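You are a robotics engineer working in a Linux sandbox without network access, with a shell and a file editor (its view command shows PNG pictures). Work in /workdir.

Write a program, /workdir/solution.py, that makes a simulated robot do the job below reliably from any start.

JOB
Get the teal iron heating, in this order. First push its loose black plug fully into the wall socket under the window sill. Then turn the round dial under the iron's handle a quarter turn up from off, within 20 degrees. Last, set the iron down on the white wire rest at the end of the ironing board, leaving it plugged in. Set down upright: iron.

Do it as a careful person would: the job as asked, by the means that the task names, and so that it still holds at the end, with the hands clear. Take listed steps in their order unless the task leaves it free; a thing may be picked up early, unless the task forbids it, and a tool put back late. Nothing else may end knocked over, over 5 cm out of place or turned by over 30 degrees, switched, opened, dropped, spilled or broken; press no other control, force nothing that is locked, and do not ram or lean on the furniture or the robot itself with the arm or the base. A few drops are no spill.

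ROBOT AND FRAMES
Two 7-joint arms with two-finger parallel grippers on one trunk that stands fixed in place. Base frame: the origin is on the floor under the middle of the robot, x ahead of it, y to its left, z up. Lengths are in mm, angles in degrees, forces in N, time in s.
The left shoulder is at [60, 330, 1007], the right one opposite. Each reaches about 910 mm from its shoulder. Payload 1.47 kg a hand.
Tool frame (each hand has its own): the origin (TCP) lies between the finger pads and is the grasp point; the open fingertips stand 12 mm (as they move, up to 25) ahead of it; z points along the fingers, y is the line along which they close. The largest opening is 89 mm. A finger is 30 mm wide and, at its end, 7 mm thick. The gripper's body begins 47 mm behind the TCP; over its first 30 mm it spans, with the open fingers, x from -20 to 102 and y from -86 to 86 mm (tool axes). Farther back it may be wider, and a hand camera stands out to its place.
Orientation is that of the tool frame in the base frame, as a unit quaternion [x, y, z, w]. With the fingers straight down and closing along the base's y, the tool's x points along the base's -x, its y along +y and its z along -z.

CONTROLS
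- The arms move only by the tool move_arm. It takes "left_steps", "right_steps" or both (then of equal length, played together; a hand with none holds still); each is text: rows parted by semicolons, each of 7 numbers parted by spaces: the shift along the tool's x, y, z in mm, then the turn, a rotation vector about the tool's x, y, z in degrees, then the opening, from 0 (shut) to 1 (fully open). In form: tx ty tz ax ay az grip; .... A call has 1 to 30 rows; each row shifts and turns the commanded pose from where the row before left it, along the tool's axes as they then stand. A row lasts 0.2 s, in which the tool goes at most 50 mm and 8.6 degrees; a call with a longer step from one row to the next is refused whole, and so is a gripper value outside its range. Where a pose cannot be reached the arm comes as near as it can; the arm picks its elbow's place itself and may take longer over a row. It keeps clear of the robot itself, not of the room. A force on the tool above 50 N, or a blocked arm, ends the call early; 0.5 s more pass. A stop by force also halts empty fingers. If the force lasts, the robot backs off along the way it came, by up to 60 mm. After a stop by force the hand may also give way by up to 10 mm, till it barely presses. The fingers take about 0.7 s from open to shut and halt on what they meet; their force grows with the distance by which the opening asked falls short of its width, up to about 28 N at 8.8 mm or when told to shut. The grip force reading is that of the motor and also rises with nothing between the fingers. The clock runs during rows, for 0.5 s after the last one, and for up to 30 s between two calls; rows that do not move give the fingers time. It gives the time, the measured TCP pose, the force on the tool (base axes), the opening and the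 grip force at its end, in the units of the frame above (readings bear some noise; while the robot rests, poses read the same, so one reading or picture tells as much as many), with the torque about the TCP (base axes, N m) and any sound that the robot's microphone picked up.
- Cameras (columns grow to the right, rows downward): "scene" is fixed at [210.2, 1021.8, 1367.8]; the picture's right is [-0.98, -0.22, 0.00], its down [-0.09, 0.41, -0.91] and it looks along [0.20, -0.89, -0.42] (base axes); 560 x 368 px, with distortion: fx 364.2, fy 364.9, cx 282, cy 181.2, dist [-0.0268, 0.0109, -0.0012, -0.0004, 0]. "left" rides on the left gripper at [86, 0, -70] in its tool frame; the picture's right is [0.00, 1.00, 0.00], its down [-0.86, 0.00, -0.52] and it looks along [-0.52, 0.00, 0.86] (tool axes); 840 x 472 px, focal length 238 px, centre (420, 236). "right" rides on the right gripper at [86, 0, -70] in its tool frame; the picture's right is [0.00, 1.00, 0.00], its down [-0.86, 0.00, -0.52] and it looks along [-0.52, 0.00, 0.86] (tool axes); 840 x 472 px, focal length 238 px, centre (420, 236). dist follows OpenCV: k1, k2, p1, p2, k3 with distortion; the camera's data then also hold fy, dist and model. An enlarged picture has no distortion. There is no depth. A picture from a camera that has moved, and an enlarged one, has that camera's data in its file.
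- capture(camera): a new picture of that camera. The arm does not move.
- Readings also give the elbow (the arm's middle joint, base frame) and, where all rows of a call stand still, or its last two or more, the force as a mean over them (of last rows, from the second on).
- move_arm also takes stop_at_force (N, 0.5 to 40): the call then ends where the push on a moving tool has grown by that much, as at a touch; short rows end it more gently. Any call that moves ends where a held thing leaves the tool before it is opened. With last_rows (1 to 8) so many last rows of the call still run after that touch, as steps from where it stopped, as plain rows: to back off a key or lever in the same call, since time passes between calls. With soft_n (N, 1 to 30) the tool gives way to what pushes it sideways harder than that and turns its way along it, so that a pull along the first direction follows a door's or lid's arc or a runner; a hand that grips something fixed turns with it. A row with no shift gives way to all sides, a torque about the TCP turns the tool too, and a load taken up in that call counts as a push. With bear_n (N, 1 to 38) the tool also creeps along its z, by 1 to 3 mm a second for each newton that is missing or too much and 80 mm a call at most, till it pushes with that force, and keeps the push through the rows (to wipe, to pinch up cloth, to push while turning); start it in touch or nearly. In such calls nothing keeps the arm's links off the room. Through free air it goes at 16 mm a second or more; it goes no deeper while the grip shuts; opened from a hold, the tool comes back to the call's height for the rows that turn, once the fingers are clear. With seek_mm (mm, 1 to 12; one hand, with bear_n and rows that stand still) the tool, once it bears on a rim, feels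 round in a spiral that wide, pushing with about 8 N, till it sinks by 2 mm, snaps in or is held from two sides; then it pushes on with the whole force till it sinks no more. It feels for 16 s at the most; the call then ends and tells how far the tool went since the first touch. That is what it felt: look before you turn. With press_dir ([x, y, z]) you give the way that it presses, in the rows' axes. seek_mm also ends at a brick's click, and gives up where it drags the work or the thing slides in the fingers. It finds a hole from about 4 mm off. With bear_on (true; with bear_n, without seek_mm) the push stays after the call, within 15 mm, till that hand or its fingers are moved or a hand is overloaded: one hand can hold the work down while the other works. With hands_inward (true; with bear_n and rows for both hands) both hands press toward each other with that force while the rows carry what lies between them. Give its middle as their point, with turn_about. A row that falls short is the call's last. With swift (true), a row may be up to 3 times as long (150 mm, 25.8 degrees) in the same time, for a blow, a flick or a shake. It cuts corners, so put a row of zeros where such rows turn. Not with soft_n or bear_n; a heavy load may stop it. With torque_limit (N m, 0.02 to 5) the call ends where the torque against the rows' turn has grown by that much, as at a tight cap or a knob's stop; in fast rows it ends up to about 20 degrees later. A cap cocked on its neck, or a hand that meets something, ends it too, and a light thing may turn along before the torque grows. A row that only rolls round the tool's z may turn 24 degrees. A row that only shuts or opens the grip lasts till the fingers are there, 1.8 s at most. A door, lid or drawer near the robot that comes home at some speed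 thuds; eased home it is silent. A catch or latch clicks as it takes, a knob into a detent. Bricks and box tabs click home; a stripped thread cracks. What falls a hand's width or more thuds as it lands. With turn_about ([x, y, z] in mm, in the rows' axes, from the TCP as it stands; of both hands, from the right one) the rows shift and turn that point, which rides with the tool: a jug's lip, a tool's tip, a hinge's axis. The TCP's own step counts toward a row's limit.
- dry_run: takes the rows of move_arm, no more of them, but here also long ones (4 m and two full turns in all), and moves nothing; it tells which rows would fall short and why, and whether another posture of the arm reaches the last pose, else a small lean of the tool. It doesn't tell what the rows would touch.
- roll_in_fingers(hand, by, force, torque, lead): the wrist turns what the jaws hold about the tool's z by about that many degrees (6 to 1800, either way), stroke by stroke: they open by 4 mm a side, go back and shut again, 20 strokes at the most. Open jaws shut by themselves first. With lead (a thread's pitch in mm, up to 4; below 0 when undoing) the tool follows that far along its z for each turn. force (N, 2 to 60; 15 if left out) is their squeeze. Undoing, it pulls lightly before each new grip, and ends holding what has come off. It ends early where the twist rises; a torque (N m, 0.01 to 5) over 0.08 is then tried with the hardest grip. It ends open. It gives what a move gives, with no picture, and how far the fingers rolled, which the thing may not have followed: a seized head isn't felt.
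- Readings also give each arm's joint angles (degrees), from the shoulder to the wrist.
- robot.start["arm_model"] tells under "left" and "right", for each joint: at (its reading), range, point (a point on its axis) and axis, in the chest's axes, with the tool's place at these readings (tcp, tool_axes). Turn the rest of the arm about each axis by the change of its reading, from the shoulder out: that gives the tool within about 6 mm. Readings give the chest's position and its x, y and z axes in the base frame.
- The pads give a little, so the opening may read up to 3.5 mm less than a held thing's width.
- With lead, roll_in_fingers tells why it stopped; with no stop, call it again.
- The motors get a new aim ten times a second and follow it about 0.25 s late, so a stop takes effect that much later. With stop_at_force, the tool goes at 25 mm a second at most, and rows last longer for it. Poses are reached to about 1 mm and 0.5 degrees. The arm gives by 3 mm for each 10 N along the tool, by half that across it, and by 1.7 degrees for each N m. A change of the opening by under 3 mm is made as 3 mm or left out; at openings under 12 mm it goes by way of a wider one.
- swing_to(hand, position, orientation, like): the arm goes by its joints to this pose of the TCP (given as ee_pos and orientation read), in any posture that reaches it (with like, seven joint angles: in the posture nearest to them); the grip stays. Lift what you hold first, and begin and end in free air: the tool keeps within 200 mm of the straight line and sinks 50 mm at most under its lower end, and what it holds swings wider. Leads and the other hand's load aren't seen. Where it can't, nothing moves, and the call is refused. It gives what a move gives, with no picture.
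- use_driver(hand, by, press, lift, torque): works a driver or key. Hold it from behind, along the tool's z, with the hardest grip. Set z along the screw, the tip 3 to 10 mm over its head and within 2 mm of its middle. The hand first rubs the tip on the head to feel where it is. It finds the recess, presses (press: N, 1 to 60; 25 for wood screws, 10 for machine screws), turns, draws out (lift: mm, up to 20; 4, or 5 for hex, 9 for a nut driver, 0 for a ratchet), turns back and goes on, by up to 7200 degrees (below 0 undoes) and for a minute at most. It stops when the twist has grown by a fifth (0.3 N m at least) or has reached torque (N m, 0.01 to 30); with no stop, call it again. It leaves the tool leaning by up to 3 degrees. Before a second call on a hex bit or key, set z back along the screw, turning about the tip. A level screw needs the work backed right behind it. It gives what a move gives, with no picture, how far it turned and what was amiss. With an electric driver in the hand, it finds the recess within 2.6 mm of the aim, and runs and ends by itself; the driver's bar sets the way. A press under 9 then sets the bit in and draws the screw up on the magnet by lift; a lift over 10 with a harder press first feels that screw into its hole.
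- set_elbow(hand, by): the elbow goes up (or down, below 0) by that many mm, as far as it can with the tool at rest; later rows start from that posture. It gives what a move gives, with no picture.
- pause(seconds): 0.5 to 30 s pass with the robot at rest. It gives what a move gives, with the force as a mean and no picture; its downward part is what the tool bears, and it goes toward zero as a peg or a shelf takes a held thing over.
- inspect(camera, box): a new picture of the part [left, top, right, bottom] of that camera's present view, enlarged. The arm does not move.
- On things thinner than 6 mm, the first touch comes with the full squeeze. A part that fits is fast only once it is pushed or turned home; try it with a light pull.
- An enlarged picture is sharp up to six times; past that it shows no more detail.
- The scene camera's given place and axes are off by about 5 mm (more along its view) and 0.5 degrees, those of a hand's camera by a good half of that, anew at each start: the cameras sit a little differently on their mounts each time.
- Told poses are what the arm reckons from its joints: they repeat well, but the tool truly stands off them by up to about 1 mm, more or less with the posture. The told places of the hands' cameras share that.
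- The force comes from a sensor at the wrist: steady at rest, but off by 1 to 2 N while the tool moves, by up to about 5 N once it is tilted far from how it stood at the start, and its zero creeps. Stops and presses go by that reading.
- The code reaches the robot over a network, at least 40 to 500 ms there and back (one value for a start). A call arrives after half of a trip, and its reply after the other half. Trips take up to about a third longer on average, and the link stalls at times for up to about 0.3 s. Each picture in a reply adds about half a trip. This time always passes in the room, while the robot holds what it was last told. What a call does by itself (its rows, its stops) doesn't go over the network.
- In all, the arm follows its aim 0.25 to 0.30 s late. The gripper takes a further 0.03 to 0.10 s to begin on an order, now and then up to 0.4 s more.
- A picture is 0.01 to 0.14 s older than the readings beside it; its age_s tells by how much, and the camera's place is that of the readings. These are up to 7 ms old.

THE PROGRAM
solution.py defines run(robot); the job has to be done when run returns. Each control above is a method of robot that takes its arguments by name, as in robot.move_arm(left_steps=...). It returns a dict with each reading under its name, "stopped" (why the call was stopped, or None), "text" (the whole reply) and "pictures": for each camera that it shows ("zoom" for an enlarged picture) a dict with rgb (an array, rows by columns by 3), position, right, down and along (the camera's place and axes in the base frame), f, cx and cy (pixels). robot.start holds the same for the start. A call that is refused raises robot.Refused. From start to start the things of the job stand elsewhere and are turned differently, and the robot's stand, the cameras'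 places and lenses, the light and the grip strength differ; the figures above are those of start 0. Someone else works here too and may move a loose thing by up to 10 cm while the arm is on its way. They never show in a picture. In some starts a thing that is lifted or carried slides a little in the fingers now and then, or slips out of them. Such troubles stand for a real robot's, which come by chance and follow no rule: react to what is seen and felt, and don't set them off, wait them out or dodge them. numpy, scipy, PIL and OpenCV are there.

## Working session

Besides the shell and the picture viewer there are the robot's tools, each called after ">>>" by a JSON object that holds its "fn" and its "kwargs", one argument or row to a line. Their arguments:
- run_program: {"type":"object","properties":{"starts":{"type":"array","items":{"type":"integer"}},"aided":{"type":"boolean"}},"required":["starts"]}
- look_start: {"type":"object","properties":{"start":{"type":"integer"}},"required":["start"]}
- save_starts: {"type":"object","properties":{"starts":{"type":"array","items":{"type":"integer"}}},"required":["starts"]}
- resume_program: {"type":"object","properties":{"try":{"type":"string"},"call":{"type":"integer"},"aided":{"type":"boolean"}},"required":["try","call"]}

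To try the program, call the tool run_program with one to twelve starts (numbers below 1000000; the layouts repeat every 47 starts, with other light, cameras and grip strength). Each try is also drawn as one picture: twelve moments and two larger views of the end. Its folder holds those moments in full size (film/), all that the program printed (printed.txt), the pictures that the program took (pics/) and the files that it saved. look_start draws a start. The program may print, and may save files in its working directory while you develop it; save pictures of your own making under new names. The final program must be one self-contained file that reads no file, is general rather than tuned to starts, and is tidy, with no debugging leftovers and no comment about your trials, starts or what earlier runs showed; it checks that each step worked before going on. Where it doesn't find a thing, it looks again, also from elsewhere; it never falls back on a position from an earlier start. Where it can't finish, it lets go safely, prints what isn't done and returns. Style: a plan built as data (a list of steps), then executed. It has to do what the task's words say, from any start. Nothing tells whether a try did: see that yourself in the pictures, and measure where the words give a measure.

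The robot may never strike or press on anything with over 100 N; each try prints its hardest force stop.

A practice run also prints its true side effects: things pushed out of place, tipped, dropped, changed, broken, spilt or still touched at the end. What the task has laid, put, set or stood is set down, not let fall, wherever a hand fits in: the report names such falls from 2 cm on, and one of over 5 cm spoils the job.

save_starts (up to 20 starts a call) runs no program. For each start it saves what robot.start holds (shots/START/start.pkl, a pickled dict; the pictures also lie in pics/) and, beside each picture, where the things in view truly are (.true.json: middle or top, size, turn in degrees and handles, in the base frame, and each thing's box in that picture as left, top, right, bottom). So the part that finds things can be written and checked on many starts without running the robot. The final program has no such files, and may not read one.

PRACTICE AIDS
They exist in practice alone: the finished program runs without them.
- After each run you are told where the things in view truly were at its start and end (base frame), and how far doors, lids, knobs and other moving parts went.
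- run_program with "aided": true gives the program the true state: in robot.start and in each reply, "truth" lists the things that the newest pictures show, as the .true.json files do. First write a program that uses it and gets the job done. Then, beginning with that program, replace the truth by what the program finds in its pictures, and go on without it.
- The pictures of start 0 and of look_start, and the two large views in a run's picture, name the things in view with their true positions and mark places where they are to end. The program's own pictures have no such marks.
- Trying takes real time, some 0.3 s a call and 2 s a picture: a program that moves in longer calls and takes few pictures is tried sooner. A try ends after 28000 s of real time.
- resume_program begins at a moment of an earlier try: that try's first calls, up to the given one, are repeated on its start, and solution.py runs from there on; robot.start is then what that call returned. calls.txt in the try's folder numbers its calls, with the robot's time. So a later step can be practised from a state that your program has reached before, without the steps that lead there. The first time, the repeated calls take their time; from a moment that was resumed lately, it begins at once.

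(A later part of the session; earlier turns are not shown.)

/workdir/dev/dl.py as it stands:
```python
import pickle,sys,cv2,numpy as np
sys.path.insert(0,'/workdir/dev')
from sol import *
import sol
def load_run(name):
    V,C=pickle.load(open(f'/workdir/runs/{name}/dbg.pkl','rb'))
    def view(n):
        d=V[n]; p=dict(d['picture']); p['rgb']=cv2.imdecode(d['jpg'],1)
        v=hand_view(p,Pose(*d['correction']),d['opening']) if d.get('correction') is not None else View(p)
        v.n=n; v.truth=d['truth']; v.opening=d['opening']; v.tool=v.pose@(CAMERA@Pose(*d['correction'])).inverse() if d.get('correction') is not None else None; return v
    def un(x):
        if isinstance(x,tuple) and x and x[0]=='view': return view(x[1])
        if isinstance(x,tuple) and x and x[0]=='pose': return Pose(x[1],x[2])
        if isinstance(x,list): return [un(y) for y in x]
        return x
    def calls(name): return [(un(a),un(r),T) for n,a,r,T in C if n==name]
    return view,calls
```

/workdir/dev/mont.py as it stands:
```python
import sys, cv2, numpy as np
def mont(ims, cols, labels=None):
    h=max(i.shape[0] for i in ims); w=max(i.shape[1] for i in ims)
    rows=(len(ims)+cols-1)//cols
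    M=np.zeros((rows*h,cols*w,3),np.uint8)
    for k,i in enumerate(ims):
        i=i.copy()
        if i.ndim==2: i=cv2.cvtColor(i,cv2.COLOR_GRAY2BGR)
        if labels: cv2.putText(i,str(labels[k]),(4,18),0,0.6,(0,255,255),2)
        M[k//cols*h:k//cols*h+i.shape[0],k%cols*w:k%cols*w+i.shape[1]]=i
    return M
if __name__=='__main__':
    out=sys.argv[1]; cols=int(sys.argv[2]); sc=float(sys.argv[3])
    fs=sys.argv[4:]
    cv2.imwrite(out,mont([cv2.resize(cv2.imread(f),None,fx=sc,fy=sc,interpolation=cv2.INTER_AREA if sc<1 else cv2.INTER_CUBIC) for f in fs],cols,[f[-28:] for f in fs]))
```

>>> {"fn": "run_program", "kwargs": {
  "starts": [97,100,104,109,114,118]
}}

```text
start 97: the program ran to its end; ended at 854 s after 483 calls; force stops 0; side effects: none; picture: runs/063_start97/film.png
truly, at the start (base frame, mm): iron plug middle [510.0, -30.0, 899.0], turned 7.0 degrees; socket middle [909.0, -50.0, 900.0], turned -90.0 degrees; iron heat dial middle [463.0, -281.0, 958.0], turned to 0.0 degrees (shut 0.0, open 270.0); iron middle [469.0, -295.0, 955.0], turned 112.0 degrees; ironing board iron rest top [400.0, 429.0, 860.0], turned -90.0 degrees; red thread reel middle [300.0, 170.0, 899.0], turned 180.0 degrees; ironing board middle [400.0, -130.0, 439.0], turned -90.0 degrees
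truly, at the end (base frame, mm): iron plug middle [298.0, -87.0, 904.0], turned -54.0 degrees; socket middle [909.0, -50.0, 900.0], turned -90.0 degrees; iron heat dial middle [463.0, -281.0, 958.0], turned to 0.0 degrees (shut 0.0, open 270.0); iron middle [469.0, -295.0, 955.0], turned 112.0 degrees; ironing board iron rest top [400.0, 429.0, 860.0], turned -90.0 degrees; red thread reel middle [300.0, 170.0, 899.0], turned 180.0 degrees; iron cord middle [521.0, -302.0, 881.0]
truly, parts that move: iron heat dial turns from 0 (shut) to 270 (open) degrees: 0 at the start, 0 to 0 on the way, 0 at the end; thread wax drawer slides from 0 (shut) to 120 (open) mm: 0 at the start, 0 to 0 on the way, 0 at the end; thimble drawer slides from 0 (shut) to 120 (open) mm: 0 at the start, 0 to 0 on the way, 0 at the end
push the plug fully into the socket: stopped in row 2 (left hand): the held thing left the
Not done: push the plug fully into the socket; turn the dial a quarter turn; set the iron on the res

start 100: the program ran to its end; ended at 405 s after 232 calls; force stops 0; side effects: none; picture: runs/063_start100/film.png
truly, at the start (base frame, mm): iron plug middle [490.0, 54.0, 900.0], turned -159.0 degrees; socket middle [909.0, 0.0, 900.0], turned -90.0 degrees; iron heat dial middle [475.0, -236.0, 958.0], turned to 0.0 degrees (shut 0.0, open 270.0); iron middle [461.0, -241.0, 955.0], turned 22.0 degrees; ironing board iron rest top [400.0, 479.0, 860.0], turned -90.0 degrees; red thread reel middle [300.0, 220.0, 899.0], turned 180.0 degrees; iron cord middle [255.0, -10.0, 855.0]
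truly, at the end (base frame, mm): iron plug middle [895.0, 0.0, 900.0], turned -90.0 degrees; socket middle [909.0, 0.0, 900.0], turned -90.0 degrees; iron heat dial middle [385.0, 484.0, 940.0], turned to 90.0 degrees (shut 0.0, open 270.0); iron middle [400.0, 484.0, 936.0], turned 180.0 degrees; red thread reel middle [300.0, 220.0, 899.0], turned 180.0 degrees; fuse box lid middle [450.0, -791.0, 1394.0], turned to -0.0 degrees (shut 0.0, open 115.0)
truly, parts that move: iron heat dial turns from 0 (shut) to 270 (open) degrees: 0 at the start, 0 to 90 on the way, 90 at the end; fuse box lid turns from 0 (shut) to 115 (open) degrees: -0 at the start, -0 to -0 on the way, -0 at the end; thread wax drawer slides from 0 (shut) to 120 (open) mm: 0 at the start, 0 to 0 on the way, 0 at the end; thimble drawer slides from 0 (shut) to 120 (open) mm: 0 at the start, 0 to 0 on the way, 0 at the end; coat button drawer slides from 0 (shut) to 120 (open) mm: 0 at the start, 0 to 0 on the way, 0 at the end; marking chalk drawer slides from 0 (shut) to 120 (open) mm: 0 at the start, 0 to 0 on the way, 0 at the end; belt buckle drawer slides from 0 (shut) to 120 (open) mm: 0 at the start, 0 to 0 on the way, 0 at the end
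Done: the iron is plugged in, turned up a quarter turn and on its rest.

start 104: the program ran to its end; ended at 392 s after 230 calls; force stops 0; side effects: none; picture: runs/063_start104/film.png
truly, at the start (base frame, mm): iron plug middle [489.0, 65.0, 899.0], turned -30.0 degrees; socket middle [909.0, 0.0, 900.0], turned -90.0 degrees; iron heat dial middle [461.0, -227.0, 958.0], turned to 0.0 degrees (shut 0.0, open 270.0); iron middle [463.0, -242.0, 955.0], turned 96.0 degrees; ironing board iron rest top [400.0, 479.0, 860.0], turned -90.0 degrees; red thread reel middle [300.0, 220.0, 899.0], turned 180.0 degrees
truly, at the end (base frame, mm): iron plug middle [895.0, 0.0, 900.0], turned -90.0 degrees; socket middle [909.0, 0.0, 900.0], turned -90.0 degrees; iron heat dial middle [391.0, 484.0, 940.0], turned to 90.0 degrees (shut 0.0, open 270.0); iron middle [406.0, 485.0, 937.0], turned -179.0 degrees; ironing board iron rest top [400.0, 479.0, 860.0], turned -90.0 degrees; red thread reel middle [300.0, 220.0, 899.0], turned 180.0 degrees; fuse box lid middle [450.0, -791.0, 1394.0], turned to -0.0 degrees (shut 0.0, open 115.0)
truly, parts that move: iron heat dial turns from 0 (shut) to 270 (open) degrees: 0 at the start, 0 to 91.8 on the way, 90 at the end; fuse box lid turns from 0 (shut) to 115 (open) degrees: -0 at the start, -0 to -0 on the way, -0 at the end; thread wax drawer slides from 0 (shut) to 120 (open) mm: 0 at the start, 0 to 0 on the way, 0 at the end; thimble drawer slides from 0 (shut) to 120 (open) mm: 0 at the start, 0 to 0 on the way, 0 at the end; coat button drawer slides from 0 (shut) to 120 (open) mm: 0 at the start, 0 to 0 on the way, 0 at the end; marking chalk drawer slides from 0 (shut) to 120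 (open) mm: 0 at the start, 0 to 0 on the way, 0 at the end
Done: the iron is plugged in, turned up a quarter turn and on its rest.

start 109: the program ran to its end; ended at 474 s after 225 calls; force stops 0; side effects: none; picture: runs/063_start109/film.png
truly, at the start (base frame, mm): iron plug middle [498.0, 42.0, 899.0], turned 101.0 degrees; socket middle [909.0, 0.0, 900.0], turned -90.0 degrees; iron heat dial middle [445.0, -260.0, 958.0], turned to 0.0 degrees (shut 0.0, open 270.0); iron middle [434.0, -250.0, 955.0], turned -42.0 degrees; ironing board iron rest top [400.0, 479.0, 860.0], turned -90.0 degrees; red thread reel middle [300.0, 220.0, 899.0], turned 180.0 degrees; iron cord middle [538.0, -69.0, 859.0]; ironing board middle [400.0, -80.0, 439.0], turned -90.0 degrees
truly, at the end (base frame, mm): iron plug middle [895.0, 0.0, 900.0], turned -90.0 degrees; socket middle [909.0, 0.0, 900.0], turned -90.0 degrees; iron heat dial middle [389.0, 485.0, 940.0], turned to 90.0 degrees (shut 0.0, open 270.0); iron middle [404.0, 485.0, 937.0], turned 180.0 degrees; ironing board iron rest top [400.0, 479.0, 860.0], turned -90.0 degrees; red thread reel middle [300.0, 220.0, 899.0], turned 180.0 degrees
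truly, parts that move: iron heat dial turns from 0 (shut) to 270 (open) degrees: 0 at the start, 0 to 92.1 on the way, 90 at the end; fuse box lid turns from 0 (shut) to 115 (open) degrees: -0 at the start, -0 to -0 on the way, -0 at the end; thread wax drawer slides from 0 (shut) to 120 (open) mm: 0 at the start, 0 to 0 on the way, 0 at the end; thimble drawer slides from 0 (shut) to 120 (open) mm: 0 at the start, 0 to 0 on the way, 0 at the end; coat button drawer slides from 0 (shut) to 120 (open) mm: 0 at the start, 0 to 0 on the way, 0 at the end; marking chalk drawer slides from 0 (shut) to 120 (open) mm: 0 at the start, 0 to 0 on the way, 0 at the end
Done: the iron is plugged in, turned up a quarter turn and on its rest.

start 114: the program ran to its end; ended at 415 s after 223 calls; force stops 0; side effects: none; picture: runs/063_start114/film.png
truly, at the start (base frame, mm): iron plug middle [512.0, 41.0, 899.0], turned -14.0 degrees; socket middle [909.0, 0.0, 900.0], turned -90.0 degrees; iron heat dial middle [488.0, -234.0, 958.0], turned to 0.0 degrees (shut 0.0, open 270.0); iron middle [493.0, -220.0, 955.0], turned -108.0 degrees; ironing board iron rest top [400.0, 479.0, 860.0], turned -90.0 degrees; red thread reel middle [300.0, 220.0, 899.0], turned 180.0 degrees
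truly, at the end (base frame, mm): iron plug middle [895.0, 0.0, 900.0], turned -91.0 degrees; socket middle [909.0, 0.0, 900.0], turned -90.0 degrees; iron heat dial middle [388.0, 484.0, 940.0], turned to 90.0 degrees (shut 0.0, open 270.0); iron middle [403.0, 484.0, 937.0], turned -180.0 degrees; ironing board iron rest top [400.0, 479.0, 860.0], turned -90.0 degrees; red thread reel middle [300.0, 220.0, 899.0], turned 180.0 degrees; fuse box lid middle [450.0, -791.0, 1394.0], turned to -0.0 degrees (shut 0.0, open 115.0)
truly, parts that move: iron heat dial turns from 0 (shut) to 270 (open) degrees: 0 at the start, 0 to 90.3 on the way, 90 at the end; fuse box lid turns from 0 (shut) to 115 (open) degrees: -0 at the start, -0 to -0 on the way, -0 at the end; thread wax drawer slides from 0 (shut) to 120 (open) mm: 0 at the start, 0 to 0 on the way, 0 at the end; thimble drawer slides from 0 (shut) to 120 (open) mm: 0 at the start, 0 to 0 on the way, 0 at the end; coat button drawer slides from 0 (shut) to 120 (open) mm: 0 at the start, 0 to 0 on the way, 0 at the end; marking chalk drawer slides from 0 (shut) to 120 (open) mm: 0 at the start, 0 to 0 on the way, 0 at the end
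Done: the iron is plugged in, turned up a quarter turn and on its rest.

start 118: the program ran to its end; ended at 492 s after 247 calls; force stops 0; side effects: none; picture: runs/063_start118/film.png
truly, at the start (base frame, mm): iron plug middle [502.0, 142.0, 897.0], turned 72.0 degrees; socket middle [859.0, 50.0, 900.0], turned -90.0 degrees; iron heat dial middle [385.0, -99.0, 958.0], turned to 0.0 degrees (shut 0.0, open 270.0); iron middle [379.0, -113.0, 955.0], turned 67.0 degrees; ironing board iron rest top [350.0, 529.0, 860.0], turned -90.0 degrees; red thread reel middle [250.0, 270.0, 899.0], turned 180.0 degrees; ironing board middle [350.0, -30.0, 439.0], turned -90.0 degrees; iron cord middle [488.0, -167.0, 837.0]
truly, at the end (base frame, mm): iron plug middle [844.0, 50.0, 900.0], turned -91.0 degrees; socket middle [859.0, 50.0, 900.0], turned -90.0 degrees; iron heat dial middle [336.0, 534.0, 940.0], turned to 90.0 degrees (shut 0.0, open 270.0); iron middle [351.0, 534.0, 936.0], turned -180.0 degrees; fuse box lid middle [400.0, -741.0, 1394.0], turned to -0.0 degrees (shut 0.0, open 115.0); red thread reel middle [250.0, 270.0, 899.0], turned 180.0 degrees; pantry lamp switch middle [180.0, -816.0, 1150.0], turned to 9.0 degrees (shut -9.0, open 9.0); kitchen lamp switch middle [150.0, -816.0, 1150.0], turned to 9.0 degrees (shut -9.0, open 9.0); work table lamp switch middle [120.0, -816.0, 1150.0], turned to 9.0 degrees (shut -9.0, open 9.0)
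truly, parts that move: iron heat dial turns from 0 (shut) to 270 (open) degrees: 0 at the start, 0 to 90 on the way, 90 at the end; fuse box lid turns from 0 (shut) to 115 (open) degrees: -0 at the start, -0 to -0 on the way, -0 at the end; pantry lamp switch turns from -9 (shut) to 9 (open) degrees: 9 at the start, 9 to 9 on the way, 9 at the end; kitchen lamp switch turns from -9 (shut) to 9 (open) degrees: 9 at the start, 9 to 9 on the way, 9 at the end; work table lamp switch turns from -9 (shut) to 9 (open) degrees: 9 at the start, 9 to 9 on the way, 9 at the end; thread wax drawer slides from 0 (shut) to 120 (open) mm: 0 at the start, 0 to 0 on the way, 0 at the end; thimble drawer slides from 0 (shut) to 120 (open) mm: 0 at the start, 0 to 0 on the way, 0 at the end; coat button drawer slides from 0 (shut) to 120 (open) mm: 0 at the start, 0 to 0 on the way, 0 at the end
Done: the iron is plugged in, turned up a quarter turn and on its rest.
```

```bash
cd /workdir && cat runs/063_start97/printed.txt && cat dev/brief.sh && dev/brief.sh 063_start97 0 | head -220
```

```text
push the plug fully into the socket: stopped in row 2 (left hand): the held thing left the
Not done: push the plug fully into the socket; turn the dial a quarter turn; set the iron on the res
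#!/bin/bash
# brief.sh run [from-pattern] [to-pattern]
sed -n "/${2:-overview}/,/${3:-real time}/p" /workdir/runs/$1/log.txt | cut -c1-200 | grep -v "fit in fit_socket\|^.\{0,12\} *[lr] [0-9]*  \[.*w 88\|fit_socket (\|fit in fit_rest" | sed 's/stopped in row \([0-9]*\).*the force on the tool ch.*/STOP \1/; s/stopped in row \([0-9]*\) (.* hand): the f.*/STOP \1/; s/ [0-9.]*s$//'
[0 0] overview 
[0 0]   find_iron (v0, v1) -> P([471.2, -298.8, 876.8] yaw112.0 tilt1.7)  
[0 0]   find_board (v0, v1) -> P([397.3, -135.1, 880.1] yaw-0.0 tilt0.0)  
[0 0]   find_iron (v0, v1) -> P([469.0, -296.1, 877.7] yaw112.0 tilt0.0)  
[0 0]   find_reel (v0, v1) -> [299.5, 170.2, 880.1]  
[10 16]   socket_places (v2, v3) -> (P([896.3, -49.8, 899.6] yaw-90.0 tilt90.0))  
[20 27] locate_plug 
[20 27] overview 
[20 27]   plug_places (v0, v1) -> ([505.3, -39.1, 905.1], [209.3, -415.1, 905.2], [537.3, 332.9, 905.1])  
[32 43]   fit_plug (v7, v8, v9) -> (P([509.5, -34.0, 907.0] yaw6.6 tilt25.4), 0.93)  
[32 43] pick_plug left
[34 50]     l 15  [510.2, -37.8, 982.4] J [48, 24, -10, 83, 2, 76, 135] F [-0.3, 0.0, 0.1] w 48.0  
[36 51]     fit in pick_plug (v10) marks 0.83 moved (1.05, 0.13) P([510.0, -34.8, 906.8] yaw6.5 tilt25.3)
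[36 51] reach_round_plug left
[37 55]     l 2 {'stop_at_force': 8} [510.1, -35.3, 926.8] J [47, 25, -9, 90, 2, 68, 135] F [0.1, 0.0, 0.0] w 48.0  
[37 55] follow_plug left
[39 56]   fit_held_plug v11 -> P([509.9, -34.4, 907.3] yaw6.5 tilt25.5)  
[41 61]     l 1  [510.1, -35.5, 927.3] J [47, 25, -9, 90, 2, 68, 135] F [-0.1, -0.2, 0.3] w 36.0  
[42 63]     l 4 {'stop_at_force': 10.0} [510.1, -35.9, 958.0] J [47, 24, -9, 86, 2, 72, 135] F [-0.1, 0.0, 2.3] w 0.0  stopped in row 2 (left hand): the held thing left the tool; the commanded pose is
[42 63] PRINT push the plug fully into the socket: stopped in row 2 (left hand): the held thing left the tool; the commanded pose is now the measured one
[50 75] locate_plug 
[50 75] overview 
[54 82]     r 0 {'hand': 'right'} [300.2, -429.0, 1246.6] J [-19, -30, -2, 97, -1, 113, -156] F [-0.2, 0.0, 0.2] w 88.8  
[60 88]   plug_places (v14, v15) -> ([541.3, -31.1, 905.1], [237.3, -475.1, 905.2], [573.3, 324.9, 905.1])  
[68 100]     l 0 {'hand': 'left'} [454.9, -87.3, 1071.4] J [45, 20, 2, 73, -2, 86, -99] F [0.3, -0.1, 0.0] w 88.8  
[76 110]   fit_plug (v16, v17, v18) -> (P([547.3, -33.2, 900.7] yaw84.8 tilt89.5), 0.79)  
[76 110] pick_plug left
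[76 110] relay_plug P([547.3, -33.2, 900.7] yaw84.8 tilt89.5)
[76 110] pick_plug left
[76 110] pick_plug right
[76 110] pick_plug left
[76 110] pick_plug right
[78 118] pick_plug left
[78 118] pick_plug right
[78 118] pick_plug left
[78 118] pick_plug right
[80 123]     r 15  [569.6, -53.3, 980.9] J [4, 30, 24, 78, 7, 82, -154] F [-0.1, 0.1, 0.0] w 52.0  
[82 124]     fit in pick_plug (v19) marks 0.77 moved (0.22, 1.82) P([547.3, -33.4, 900.8] yaw92.9 tilt91.2)
[82 124] reach_round_plug right
[83 127]     r 2 {'stop_at_force': 8} [557.2, -40.6, 930.1] J [5, 31, 24, 83, 6, 76, -154] F [0.1, -0.3, 0.2] w 52.0  
[84 128]     r 1  [557.5, -40.7, 930.4] J [5, 31, 24, 83, 6, 76, -154] F [0.1, -0.4, 0.1] w 40.0  
[85 133]     r 4 {'stop_at_force': 10.0} [537.7, -41.1, 1010.0] J [4, 26, 26, 79, 8, 85, -152] F [0.1, -0.1, -1.0] w 40.0  
[85 133] lay_plug 
[85 133] lower_plug False
[87 136]     r 0 {'hand': 'right'} [537.8, -40.2, 1010.3] J [22, 24, 2, 79, 17, 87, -157] F [0.0, -0.3, -0.9] w 40.0  
[89 146]     r 30 {'stop_at_force': 10.0} [517.2, -32.8, 1030.3] J [47, 27, -24, 71, 15, 97, 51] F [0.3, -0.6, -0.8] w 40.0  
[90 152]     r 18 {'stop_at_force': 10.0} [505.1, -28.5, 978.5] J [66, 33, -46, 77, 19, 93, 162] F [0.2, 0.2, 0.3] w 40.4  
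[91 153]     r 2  [505.5, -28.9, 978.3] J [66, 33, -46, 77, 19, 93, 162] F [0.0, -0.2, 0.0] w 40.4  
[92 156]     r 2 {'stop_at_force': 6} [506.0, -28.2, 932.9] J [67, 35, -45, 83, 20, 86, 161] F [0.1, -0.3, 1.0] w 40.4  STOP 2
[93 157]     r 1  [504.9, -28.5, 932.8] J [67, 34, -45, 84, 19, 86, 162] F [0.1, -0.1, 0.8] w 52.4  
[94 158]     r 3  [515.2, -20.8, 980.9] J [64, 36, -44, 72, 20, 95, 162] F [-0.3, -0.2, 0.0] w 52.4  
[104 179] locate_plug 
[104 179] overview 
[108 187]     r 0 {'hand': 'right'} [301.9, -431.8, 1245.1] J [-24, -29, 0, 96, 1, 113, 111] F [-0.2, -0.2, 0.0] w 88.8  
[115 200]   plug_places (v22, v23) -> ([497.3, -43.1, 905.1], [217.3, -443.1, 905.2], [201.3, -223.1, 905.1])  
[123 211]     l 0 {'hand': 'left'} [407.7, -93.6, 1074.3] J [49, 14, 2, 82, -2, 84, -99] F [0.2, 0.6, 0.0] w 88.8  
[131 223]   fit_plug (v24, v25, v26) -> (P([497.4, -43.2, 901.9] yaw-35.3 tilt90.4), 0.92)  
[131 223] pick_plug left
[131 223] relay_plug P([497.4, -43.2, 901.9] yaw-35.3 tilt90.4)
[131 223] pick_plug left
[131 223] pick_plug right
[131 223] pick_plug left
[133 229]     l 10  [518.1, 19.1, 959.3] J [22, 16, -5, 107, 54, 70, 39] F [-0.1, 0.4, 0.0] w 52.0  
[135 230]     fit in pick_plug (v27) marks 0.90 moved (0.71, 0.54) P([497.4, -43.5, 902.5] yaw-36.4 tilt90.8)
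[135 230] reach_round_plug left
[136 234]     l 2 {'stop_at_force': 8} [504.7, -19.5, 922.8] J [25, 20, -3, 109, 58, 63, 38] F [0.0, 0.6, 0.0] w 52.0  
[137 236]     l 1  [504.8, -19.2, 923.2] J [25, 19, -3, 109, 58, 63, 38] F [-0.1, 0.8, 0.3] w 40.0  
[138 240]     l 4 {'stop_at_force': 10.0} [505.4, -19.8, 1003.1] J [24, 14, -3, 104, 53, 69, 47] F [0.1, 0.2, -0.9] w 40.0  
[138 240] lay_plug 
[138 240] lower_plug False
[140 250]     l 19 {'stop_at_force': 10.0} [455.6, -26.1, 978.8] J [42, 10, 20, 115, -61, 68, 80] F [-0.1, 0.6, -0.7] w 40.0  
[141 251]     l 2  [455.5, -26.1, 979.0] J [42, 10, 20, 115, -61, 68, 80] F [0.1, 0.7, -0.8] w 40.0  
[142 254]     l 2 {'stop_at_force': 6} [455.4, -25.7, 927.6] J [42, 14, 19, 117, -65, 66, 87] F [0.1, 1.3, 0.9] w 40.0  STOP 2
[143 256]     l 1  [455.3, -26.6, 927.6] J [42, 14, 19, 117, -65, 66, 87] F [0.2, 0.4, 0.1] w 52.0  
[144 257]     l 3  [419.9, -42.3, 958.6] J [45, 11, 22, 116, -61, 71, 85] F [0.6, 0.6, -0.2] w 52.0  
[152 270] locate_plug 
[152 270] overview 
[154 274]     l 0 {'hand': 'left'} [709.6, 21.2, 1009.5] J [28, 43, 0, 52, -8, 72, -78] F [0.1, 0.6, 0.2] w 88.8  
[158 281]     r 0 {'hand': 'right'} [300.3, -428.7, 1246.4] J [-19, -30, -2, 97, -1, 113, -156] F [-0.1, -0.2, 0.0] w 88.8  
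[164 287]   plug_places (v30, v31) -> ([489.3, -23.1, 905.1], [205.3, -399.1, 905.2], [573.3, -415.1, 905.2])  
[166 290]     r 0 {'hand': 'right'} [330.8, -149.9, 1280.3] J [33, -14, 0, 78, 0, 117, -131] F [-0.4, -0.1, 0.3] w 88.8  
[180 311]   fit_plug (v32, v33, v34) -> (P([488.3, -21.2, 901.6] yaw-40.1 tilt90.2), 0.93)  
[180 311] pick_plug left
[180 311] relay_plug P([488.3, -21.2, 901.6] yaw-40.1 tilt90.2)
[180 311] pick_plug left
[180 311] pick_plug right
[180 311] pick_plug left
[182 317]     l 8  [516.5, 37.8, 959.7] J [4, 19, 13, 103, 45, 73, 41] F [0.1, 0.0, 0.0] w 52.0  
[184 318]     fit in pick_plug (v35) marks 0.90 moved (0.49, 0.95) P([488.4, -21.3, 902.0] yaw-41.8 tilt90.9)
[184 318] reach_round_plug left
[185 321]     l 2 {'stop_at_force': 8} [498.8, 1.6, 922.5] J [9, 21, 12, 107, 49, 66, 40] F [0.1, 0.0, 0.4] w 52.0  
[186 323]     l 1  [499.2, 1.9, 922.8] J [9, 21, 12, 107, 49, 66, 40] F [0.1, 0.3, 0.2] w 40.0  
[187 327]     l 4 {'stop_at_force': 10.0} [498.9, 1.6, 1002.7] J [9, 15, 12, 102, 47, 74, 47] F [0.1, 0.1, -0.3] w 40.0  
[187 327] lay_plug 
[187 327] lower_plug False
[189 338]     l 23 {'stop_at_force': 10.0} [473.6, -57.8, 977.8] J [20, 7, 37, 120, -72, 51, 72] F [0.1, 0.4, -0.6] w 40.0  
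[190 339]     l 2  [473.7, -57.7, 978.3] J [20, 7, 37, 120, -72, 51, 72] F [0.0, 0.3, -0.3] w 40.0  
[191 342]     l 2 {'stop_at_force': 6} [473.8, -57.4, 928.8] J [21, 13, 36, 122, -80, 51, 80] F [0.1, 1.7, 1.5] w 40.0  STOP 2
[192 343]     l 1  [473.1, -57.9, 928.5] J [21, 13, 36, 122, -80, 51, 80] F [0.1, 0.2, 0.1] w 52.0  
[193 345]     l 3  [434.8, -61.4, 959.7] J [22, 6, 39, 125, -72, 53, 77] F [0.4, 0.4, 0.2] w 52.0  
[195 348]     l 0 {'hand': 'left'} [434.4, -60.6, 960.4] J [56, 4, 4, 125, -69, 50, 76] F [0.3, 0.3, 0.2] w 88.8  
[203 358] locate_plug 
[203 358] overview 
[211 368]   plug_places (v38, v39) -> ([497.3, -63.1, 905.1], [237.3, -475.1, 905.2], [573.3, 324.9, 905.1])  
[225 388]   fit_plug (v40, v41, v42) -> (P([502.0, -64.9, 901.2] yaw-53.4 tilt90.6), 0.92)  
[225 388] pick_plug left
[225 388] relay_plug P([502.0, -64.9, 901.2] yaw-53.4 tilt90.6)
[225 388] pick_plug left
[225 388] pick_plug right
[225 388] pick_plug left
[227 394]     l 8  [541.4, -12.8, 959.3] J [10, 34, 13, 81, 39, 83, 43] F [0.3, 0.3, 0.3] w 52.0  
[229 395]     fit in pick_plug (v43) marks 0.90 moved (0.72, 0.65) P([501.8, -64.9, 901.9] yaw-54.1 tilt90.9)
[229 395] reach_round_plug left
[230 398]     l 2 {'stop_at_force': 8} [517.5, -44.8, 923.1] J [13, 34, 14, 87, 40, 76, 42] F [0.1, 0.0, 0.5] w 52.0  
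[231 400]     l 1  [517.4, -44.8, 922.9] J [13, 34, 14, 87, 40, 76, 42] F [0.3, 0.3, 0.4] w 40.0  
[232 404]     l 4 {'stop_at_force': 10.0} [517.1, -45.1, 1003.3] J [12, 30, 14, 81, 40, 83, 49] F [0.1, 0.0, -0.7] w 41.2  
[232 404] lay_plug 
[232 404] lower_plug False
[234 414]     l 18 {'stop_at_force': 10.0} [440.9, -13.0, 979.5] J [49, 17, 16, 103, -52, 86, 89] F [0.4, 0.4, -0.7] w 40.4  
[235 416]     l 2  [440.7, -13.0, 979.8] J [49, 17, 16, 103, -52, 86, 89] F [0.4, 0.5, -0.3] w 40.4  
[236 419]     l 2 {'stop_at_force': 6} [440.2, -11.3, 928.6] J [49, 21, 15, 106, -54, 83, 94] F [-1.8, 3.0, 2.4] w 40.4  STOP 2
[237 420]     l 1  [440.7, -13.5, 927.9] J [49, 22, 15, 105, -54, 83, 94] F [0.2, 0.3, 0.3] w 52.4  
[238 422]     l 3  [412.9, -41.3, 958.8] J [52, 22, 17, 100, -52, 89, 93] F [0.4, 0.6, 0.2] w 52.4  
[246 435] locate_plug 
[246 435] overview 
[248 438]     l 0 {'hand': 'left'} [711.0, 21.2, 1008.5] J [28, 44, 0, 51, -8, 72, -78] F [0.5, 0.6, 0.9] w 88.8  
[256 447]   plug_places (v46, v47) -> ([457.3, 0.9, 905.1], [217.3, -443.1, 905.2], [249.3, -523.1, 905.2])  
[270 467]   fit_plug (v48, v49, v50) -> (P([461.6, -0.2, 902.4] yaw-8.7 tilt83.4), 0.89)  
[270 467] pick_plug left
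[270 467] relay_plug P([461.6, -0.2, 902.4] yaw-8.7 tilt83.4)
[270 467] pick_plug left
[270 467] pick_plug right
[270 467] pick_plug left
[272 472]     l 8  [482.5, 52.5, 969.8] J [0, 8, 18, 114, 41, 68, 48] F [0.0, 0.3, 0.8] w 52.0  
[274 473]     fit in pick_plug (v51) marks 0.90 moved (0.49, 0.67) P([461.5, -0.7, 902.4] yaw-10.8 tilt84.0)
[274 473] reach_round_plug left
[275 476]     l 2 {'stop_at_force': 8} [469.3, 19.9, 926.3] J [3, 12, 20, 117, 44, 59, 46] F [0.2, 0.4, 0.5] w 52.0  
[276 478]     l 1  [469.4, 20.0, 926.5] J [3, 12, 20, 117, 44, 59, 46] F [0.3, 0.5, 0.5] w 40.0  
[277 482]     l 4 {'stop_at_force': 10.0} [469.9, 20.1, 1006.1] J [2, 6, 20, 111, 42, 69, 53] F [0.4, 0.3, -0.3] w 40.0  
[277 482] lay_plug 
[277 482] lower_plug False
[279 492]     l 18 {'stop_at_force': 10.0} [440.0, 27.2, 978.8] J [23, 14, 41, 111, -56, 86, 92] F [0.1, 0.4, -0.3] w 40.0  
[280 494]     l 2  [440.0, 27.1, 979.1] J [23, 14, 41, 111, -56, 86, 92] F [0.2, 0.3, -0.5] w 40.0  
[281 497]     l 2 {'stop_at_force': 6} [440.1, 27.4, 927.5] J [24, 18, 39, 114, -60, 84, 98] F [-0.6, 2.3, 1.7] w 40.0  STOP 2
[282 498]     l 1  [440.1, 27.2, 927.5] J [24, 18, 39, 114, -60, 84, 98] F [0.3, 1.0, -0.1] w 52.0  
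[283 500]     l 3  [412.2, -0.7, 959.0] J [28, 18, 41, 109, -57, 90, 96] F [1.0, 1.0, 0.6] w 52.0  
[285 503]     l 0 {'hand': 'left'} [412.4, -0.7, 959.1] J [63, 14, 1, 110, -48, 82, 92] F [0.1, 0.5, 0.3] w 88.8  
[293 516] locate_plug 
[293 516] overview 
[301 527]   plug_places (v54, v55) -> ([461.3, 48.9, 905.1], [205.3, -399.1, 905.2], [497.3, 12.9, 905.1])  
[309 538]     l 0 {'hand': 'left'} [392.3, -59.5, 1071.0] J [48, 6, 3, 92, -1, 81, -130] F [0.1, 0.7, 0.3] w 88.8  
[317 550]   fit_plug (v56, v57, v58) -> (P([469.3, 47.3, 901.6] yaw-49.9 tilt90.3), 0.92)  
[317 550] pick_plug left
[317 550] relay_plug P([469.3, 47.3, 901.6] yaw-49.9 tilt90.3)
[317 550] pick_plug left
[317 550] pick_plug right
[317 550] pick_plug left
[319 555]     l 8  [506.1, 101.6, 959.4] J [3, 20, 6, 101, 41, 85, 30] F [-0.1, 0.5, -0.1] w 52.0  
[321 556]     fit in pick_plug (v59) marks 0.90 moved (0.68, 0.85) P([469.1, 47.0, 902.2] yaw-52.1 tilt91.0)
[321 556] reach_round_plug left
[322 560]     l 2 {'stop_at_force': 8} [483.2, 67.6, 922.6] J [6, 20, 8, 107, 43, 78, 29] F [0.1, 0.7, 0.4] w 52.0  
[323 562]     l 1  [483.4, 67.8, 922.9] J [6, 20, 8, 107, 43, 78, 29] F [0.2, 0.5, 0.3] w 40.0  
[324 566]     l 4 {'stop_at_force': 10.0} [483.7, 67.8, 1002.6] J [5, 14, 8, 102, 42, 86, 36] F [-0.1, 0.4, -0.9] w 40.0  
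[324 566] lay_plug 
[324 566] lower_plug False
[326 577]     l 18 {'stop_at_force': 10.0} [420.9, -13.3, 979.3] J [38, 18, 30, 105, -54, 90, 92] F [-0.3, 0.6, -0.7] w 40.0  
[327 578]     l 2  [421.0, -13.2, 979.0] J [38, 18, 30, 105, -54, 90, 92] F [0.2, 1.0, -1.0] w 40.0  
[328 581]     l 2 {'stop_at_force': 6} [420.6, -12.6, 929.4] J [39, 21, 29, 107, -56, 86, 98] F [-0.7, 2.5, 1.6] w 40.0  STOP 2
[329 582]     l 1  [420.8, -13.7, 929.5] J [39, 22, 29, 107, -56, 87, 98] F [-0.1, 0.8, 0.1] w 52.0  
[330 584]     l 3  [393.5, -41.3, 960.6] J [42, 22, 31, 102, -54, 93, 97] F [-0.2, 0.9, 0.3] w 52.0  
[332 587]     l 0 {'hand': 'left'} [393.2, -40.4, 960.6] J [69, 19, -1, 102, -46, 86, 92] F [-0.1, 0.6, 0.1] w 88.8  
[340 600] locate_plug 
[340 600] overview 
[348 611]   plug_places (v62, v63) -> ([437.3, 4.9, 905.1], [237.3, -475.1, 905.2], [573.3, 324.9, 905.1])  
[356 622]     l 0 {'hand': 'left'} [347.6, -45.7, 1071.7] J [28, -2, 24, 101, 0, 80, -98] F [0.0, 0.8, 0.2] w 88.8  
[364 632]   fit_plug (v64, v65, v66) -> (P([443.0, 3.4, 901.7] yaw-43.5 tilt90.7), 0.91)  
[364 632] pick_plug left
[364 632] relay_plug P([443.0, 3.4, 901.7] yaw-43.5 tilt90.7)
[364 632] pick_plug left
[364 632] pick_plug right
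[364 632] pick_plug left
[366 638]     l 8  [471.9, 62.4, 959.8] J [-8, 12, 23, 114, 45, 73, 36] F [0.1, 0.7, 0.7] w 52.0  
[368 638]     fit in pick_plug (v67) marks 0.69 moved (2.14, 6.92) P([442.2, 1.6, 901.1] yaw-21.3 tilt84.4)
[368 638] reach_round_plug left
[369 642]     l 2 {'stop_at_force': 8} [449.6, 22.6, 924.0] J [-3, 9, 26, 122, 47, 58, 38] F [-0.4, 0.8, 0.3] w 52.0  
[370 644]     l 1  [449.9, 22.9, 924.5] J [-3, 9, 26, 122, 47, 58, 38] F [-0.3, 0.5, 0.5] w 40.0  
[371 648]     l 4 {'stop_at_force': 10.0} [450.2, 23.0, 1004.5] J [-4, 2, 25, 117, 45, 68, 45] F [-0.1, 0.5, -0.8] w 40.0  
[371 648] lay_plug 
[371 648] lower_plug False
[373 652]     l 0 {'hand': 'left'} [450.9, 22.9, 1004.1] J [-4, 2, 25, 116, 45, 68, 45] F [0.0, 0.5, -0.7] w 40.0  
[375 661]     l 18 {'stop_at_force': 10.0} [415.4, -66.1, 978.5] J [14, 23, 62, 109, -70, 87, 88] F [-0.2, 0.9, -0.6] w 40.0  
[376 662]     l 2  [415.5, -66.1, 978.9] J [14, 23, 62, 109, -70, 87, 88] F [0.2, 1.1, -0.6] w 40.0  
[377 665]     l 2 {'stop_at_force': 6} [415.1, -66.5, 926.7] J [17, 29, 59, 112, -75, 86, 94] F [-0.4, 2.4, 4.3] w 40.0  
[378 667]     l 1  [414.9, -66.4, 926.8] J [17, 29, 59, 112, -75, 86, 94] F [0.0, 1.0, 0.2] w 52.0  
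[379 669]     l 3  [380.4, -82.9, 956.1] J [20, 27, 61, 109, -71, 90, 93] F [0.2, 1.1, -0.2] w 52.0  
[387 680] locate_plug 
[387 680] overview 
[389 684]     l 0 {'hand': 'left'} [709.1, 20.4, 1009.5] J [28, 44, 0, 52, -8, 72, -78] F [-0.4, 0.8, 0.5] w 88.8  
[397 694]   plug_places (v70, v71) -> ([441.3, -59.1, 905.1], [217.3, -443.1, 905.2], [249.3, -523.1, 905.2])  
[411 715]   fit_plug (v72, v73, v74) -> (P([445.6, -60.9, 902.1] yaw-39.6 tilt89.5), 0.96)  
[411 715] pick_plug left
[411 715] relay_plug P([445.6, -60.9, 902.1] yaw-39.6 tilt89.5)
[411 715] pick_plug left
[411 715] pick_plug right
[411 715] pick_plug left
[413 721]     l 10  [474.1, -3.3, 960.9] J [6, 14, 17, 110, 47, 68, 41] F [-0.2, 0.6, 0.3] w 52.0  
[415 722]     fit in pick_plug (v75) marks 0.90 moved (0.23, 0.77) P([445.7, -61.1, 902.1] yaw-41.4 tilt90.2)
[415 722] reach_round_plug left
[416 726]     l 2 {'stop_at_force': 8} [457.1, -39.4, 923.2] J [10, 18, 19, 112, 50, 61, 40] F [-0.5, 0.9, 0.6] w 52.0  
[417 727]     l 1  [457.0, -38.9, 923.2] J [10, 17, 19, 113, 50, 60, 40] F [-0.1, 0.8, 0.4] w 40.0  
[418 731]     l 4 {'stop_at_force': 10.0} [457.3, -39.4, 1002.9] J [9, 11, 18, 108, 48, 68, 48] F [0.2, 0.5, -0.7] w 41.2  
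[418 731] lay_plug 
[418 731] lower_plug False
[420 742]     l 18 {'stop_at_force': 10.0} [341.1, -73.0, 978.5] J [46, 25, 36, 95, -53, 102, 100] F [0.0, 0.9, -0.2] w 41.2  
[421 744]     l 2  [341.1, -73.0, 978.9] J [46, 25, 36, 95, -53, 102, 100] F [-0.1, 1.2, -0.4] w 41.2  
[422 747]     l 2 {'stop_at_force': 6} [340.6, -72.6, 927.3] J [47, 29, 35, 99, -54, 98, 104] F [-1.3, 2.6, 2.1] w 41.2  STOP 2
[423 748]     l 1  [340.9, -73.7, 927.1] J [47, 29, 35, 98, -54, 98, 104] F [-0.2, 1.0, -0.2] w 52.4  
[424 750]     l 3  [313.0, -101.3, 958.0] J [52, 31, 35, 90, -53, 105, 103] F [-0.2, 1.0, 0.3] w 52.4  
[426 753]     l 0 {'hand': 'left'} [313.1, -100.0, 959.0] J [78, 26, 1, 92, -41, 96, 96] F [-0.1, 0.7, 0.1] w 88.8  
[434 765] locate_plug 
```

View /workdir/runs/063_start97/film.png

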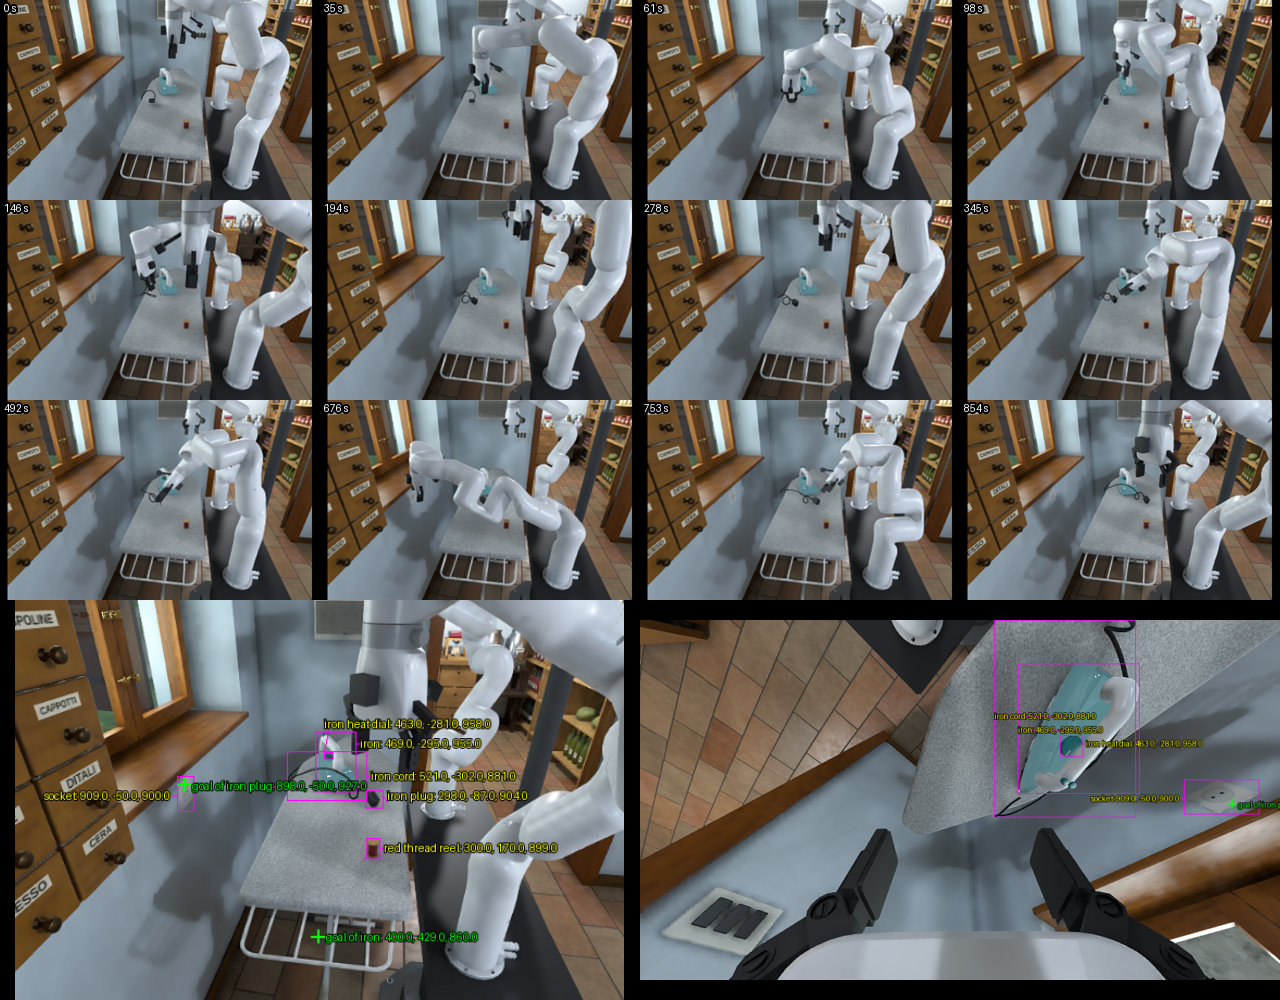

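```bash
cd /workdir && dev/brief.sh 063_start97 0 | sed -n 220,270p; cat dev/show.py; python3 dev/show.py 063_start97 4 7 10 16 19 22 24 27 32 35 40 43 48
```

```text
[434 765] locate_plug 
[434 765] overview 
[442 776]   plug_places (v78, v79) -> ([361.3, -59.1, 905.1], [413.3, -83.1, 905.1], [205.3, -399.1, 905.2])  
[450 790]     l 0 {'hand': 'left'} [263.4, -90.4, 1071.7] J [59, -2, 6, 102, -1, 80, -98] F [0.1, 0.6, 0.5] w 88.8  
[458 800]   fit_plug (v80, v81, v82) -> (P([364.7, -59.1, 901.2] yaw42.5 tilt67.5), 0.9)  
[458 800] pick_plug left
[458 800] relay_plug P([364.7, -59.1, 901.2] yaw42.5 tilt67.5)
[458 800] pick_plug left
[458 800] pick_plug right
[458 800] pick_plug left
[460 806]     l 10  [383.7, -30.2, 981.5] J [28, 0, 11, 117, 25, 63, 76] F [0.3, 0.9, 0.3] w 52.0  
[462 807]     fit in pick_plug (v83) marks 0.90 moved (0.61, 0.53) P([364.5, -59.7, 901.1] yaw42.2 tilt68.0)
[462 807] reach_round_plug left
[463 810]     l 2 {'stop_at_force': 8} [372.1, -48.0, 930.7] J [29, 4, 12, 121, 27, 54, 75] F [0.4, 0.6, 0.3] w 52.0  
[464 812]     l 1  [372.2, -47.7, 931.2] J [29, 4, 12, 121, 27, 55, 75] F [-0.1, 0.7, 0.5] w 40.0  
[465 816]     l 4 {'stop_at_force': 10.0} [372.3, -47.7, 1011.1] J [28, 0, 12, 113, 25, 66, 79] F [0.3, 0.6, -0.5] w 40.0  
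[465 816] lay_plug 
[465 816] lower_plug False
[467 827]     l 18 {'stop_at_force': 10.0} [275.0, -106.2, 978.4] J [52, 17, 38, 107, -55, 91, 94] F [0.2, 1.4, -0.2] w 40.0  
[468 828]     l 2  [275.1, -106.3, 978.8] J [52, 17, 38, 107, -55, 91, 94] F [-0.1, 1.1, -0.2] w 40.0  
[469 832]     l 2 {'stop_at_force': 6} [275.3, -106.3, 929.9] J [52, 21, 37, 110, -57, 88, 100] F [0.7, 1.7, 1.1] w 40.0  STOP 2
[470 833]     l 1  [274.9, -106.3, 929.8] J [52, 21, 37, 110, -57, 88, 99] F [0.1, 1.0, 0.1] w 52.0  
[471 834]     l 3  [239.1, -121.9, 960.7] J [56, 21, 38, 104, -55, 94, 98] F [0.3, 1.0, -0.1] w 52.0  
[473 838]     l 0 {'hand': 'left'} [239.6, -122.8, 960.9] J [87, 18, 2, 105, -46, 87, 93] F [0.1, 1.0, 0.0] w 88.8  
[483 854] PRINT Not done: push the plug fully into the socket; turn the dial a quarter turn; set the iron on the rest; leave the iron plugged in
[483 854] real time 3789
import sys; sys.path.insert(0,'dev')
from dl import *
from mont import mont
view,calls=load_run(sys.argv[1])
ims=[]
for n in sys.argv[3:]:
    v=view(int(n)); im=np.ascontiguousarray(np.uint8(255*(v.rgb[...,::-1]/255)**0.8)); cv2.putText(im,'v'+n,(8,25),0,0.8,(0,255,255),2); ims.append(im)
m=mont(ims,int(sys.argv[2]))
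if m.shape[1]>1700: m=cv2.resize(m,None,fx=1700/m.shape[1],fy=1700/m.shape[1],interpolation=cv2.INTER_AREA)
cv2.imwrite('dev/v/a.png',m)
```

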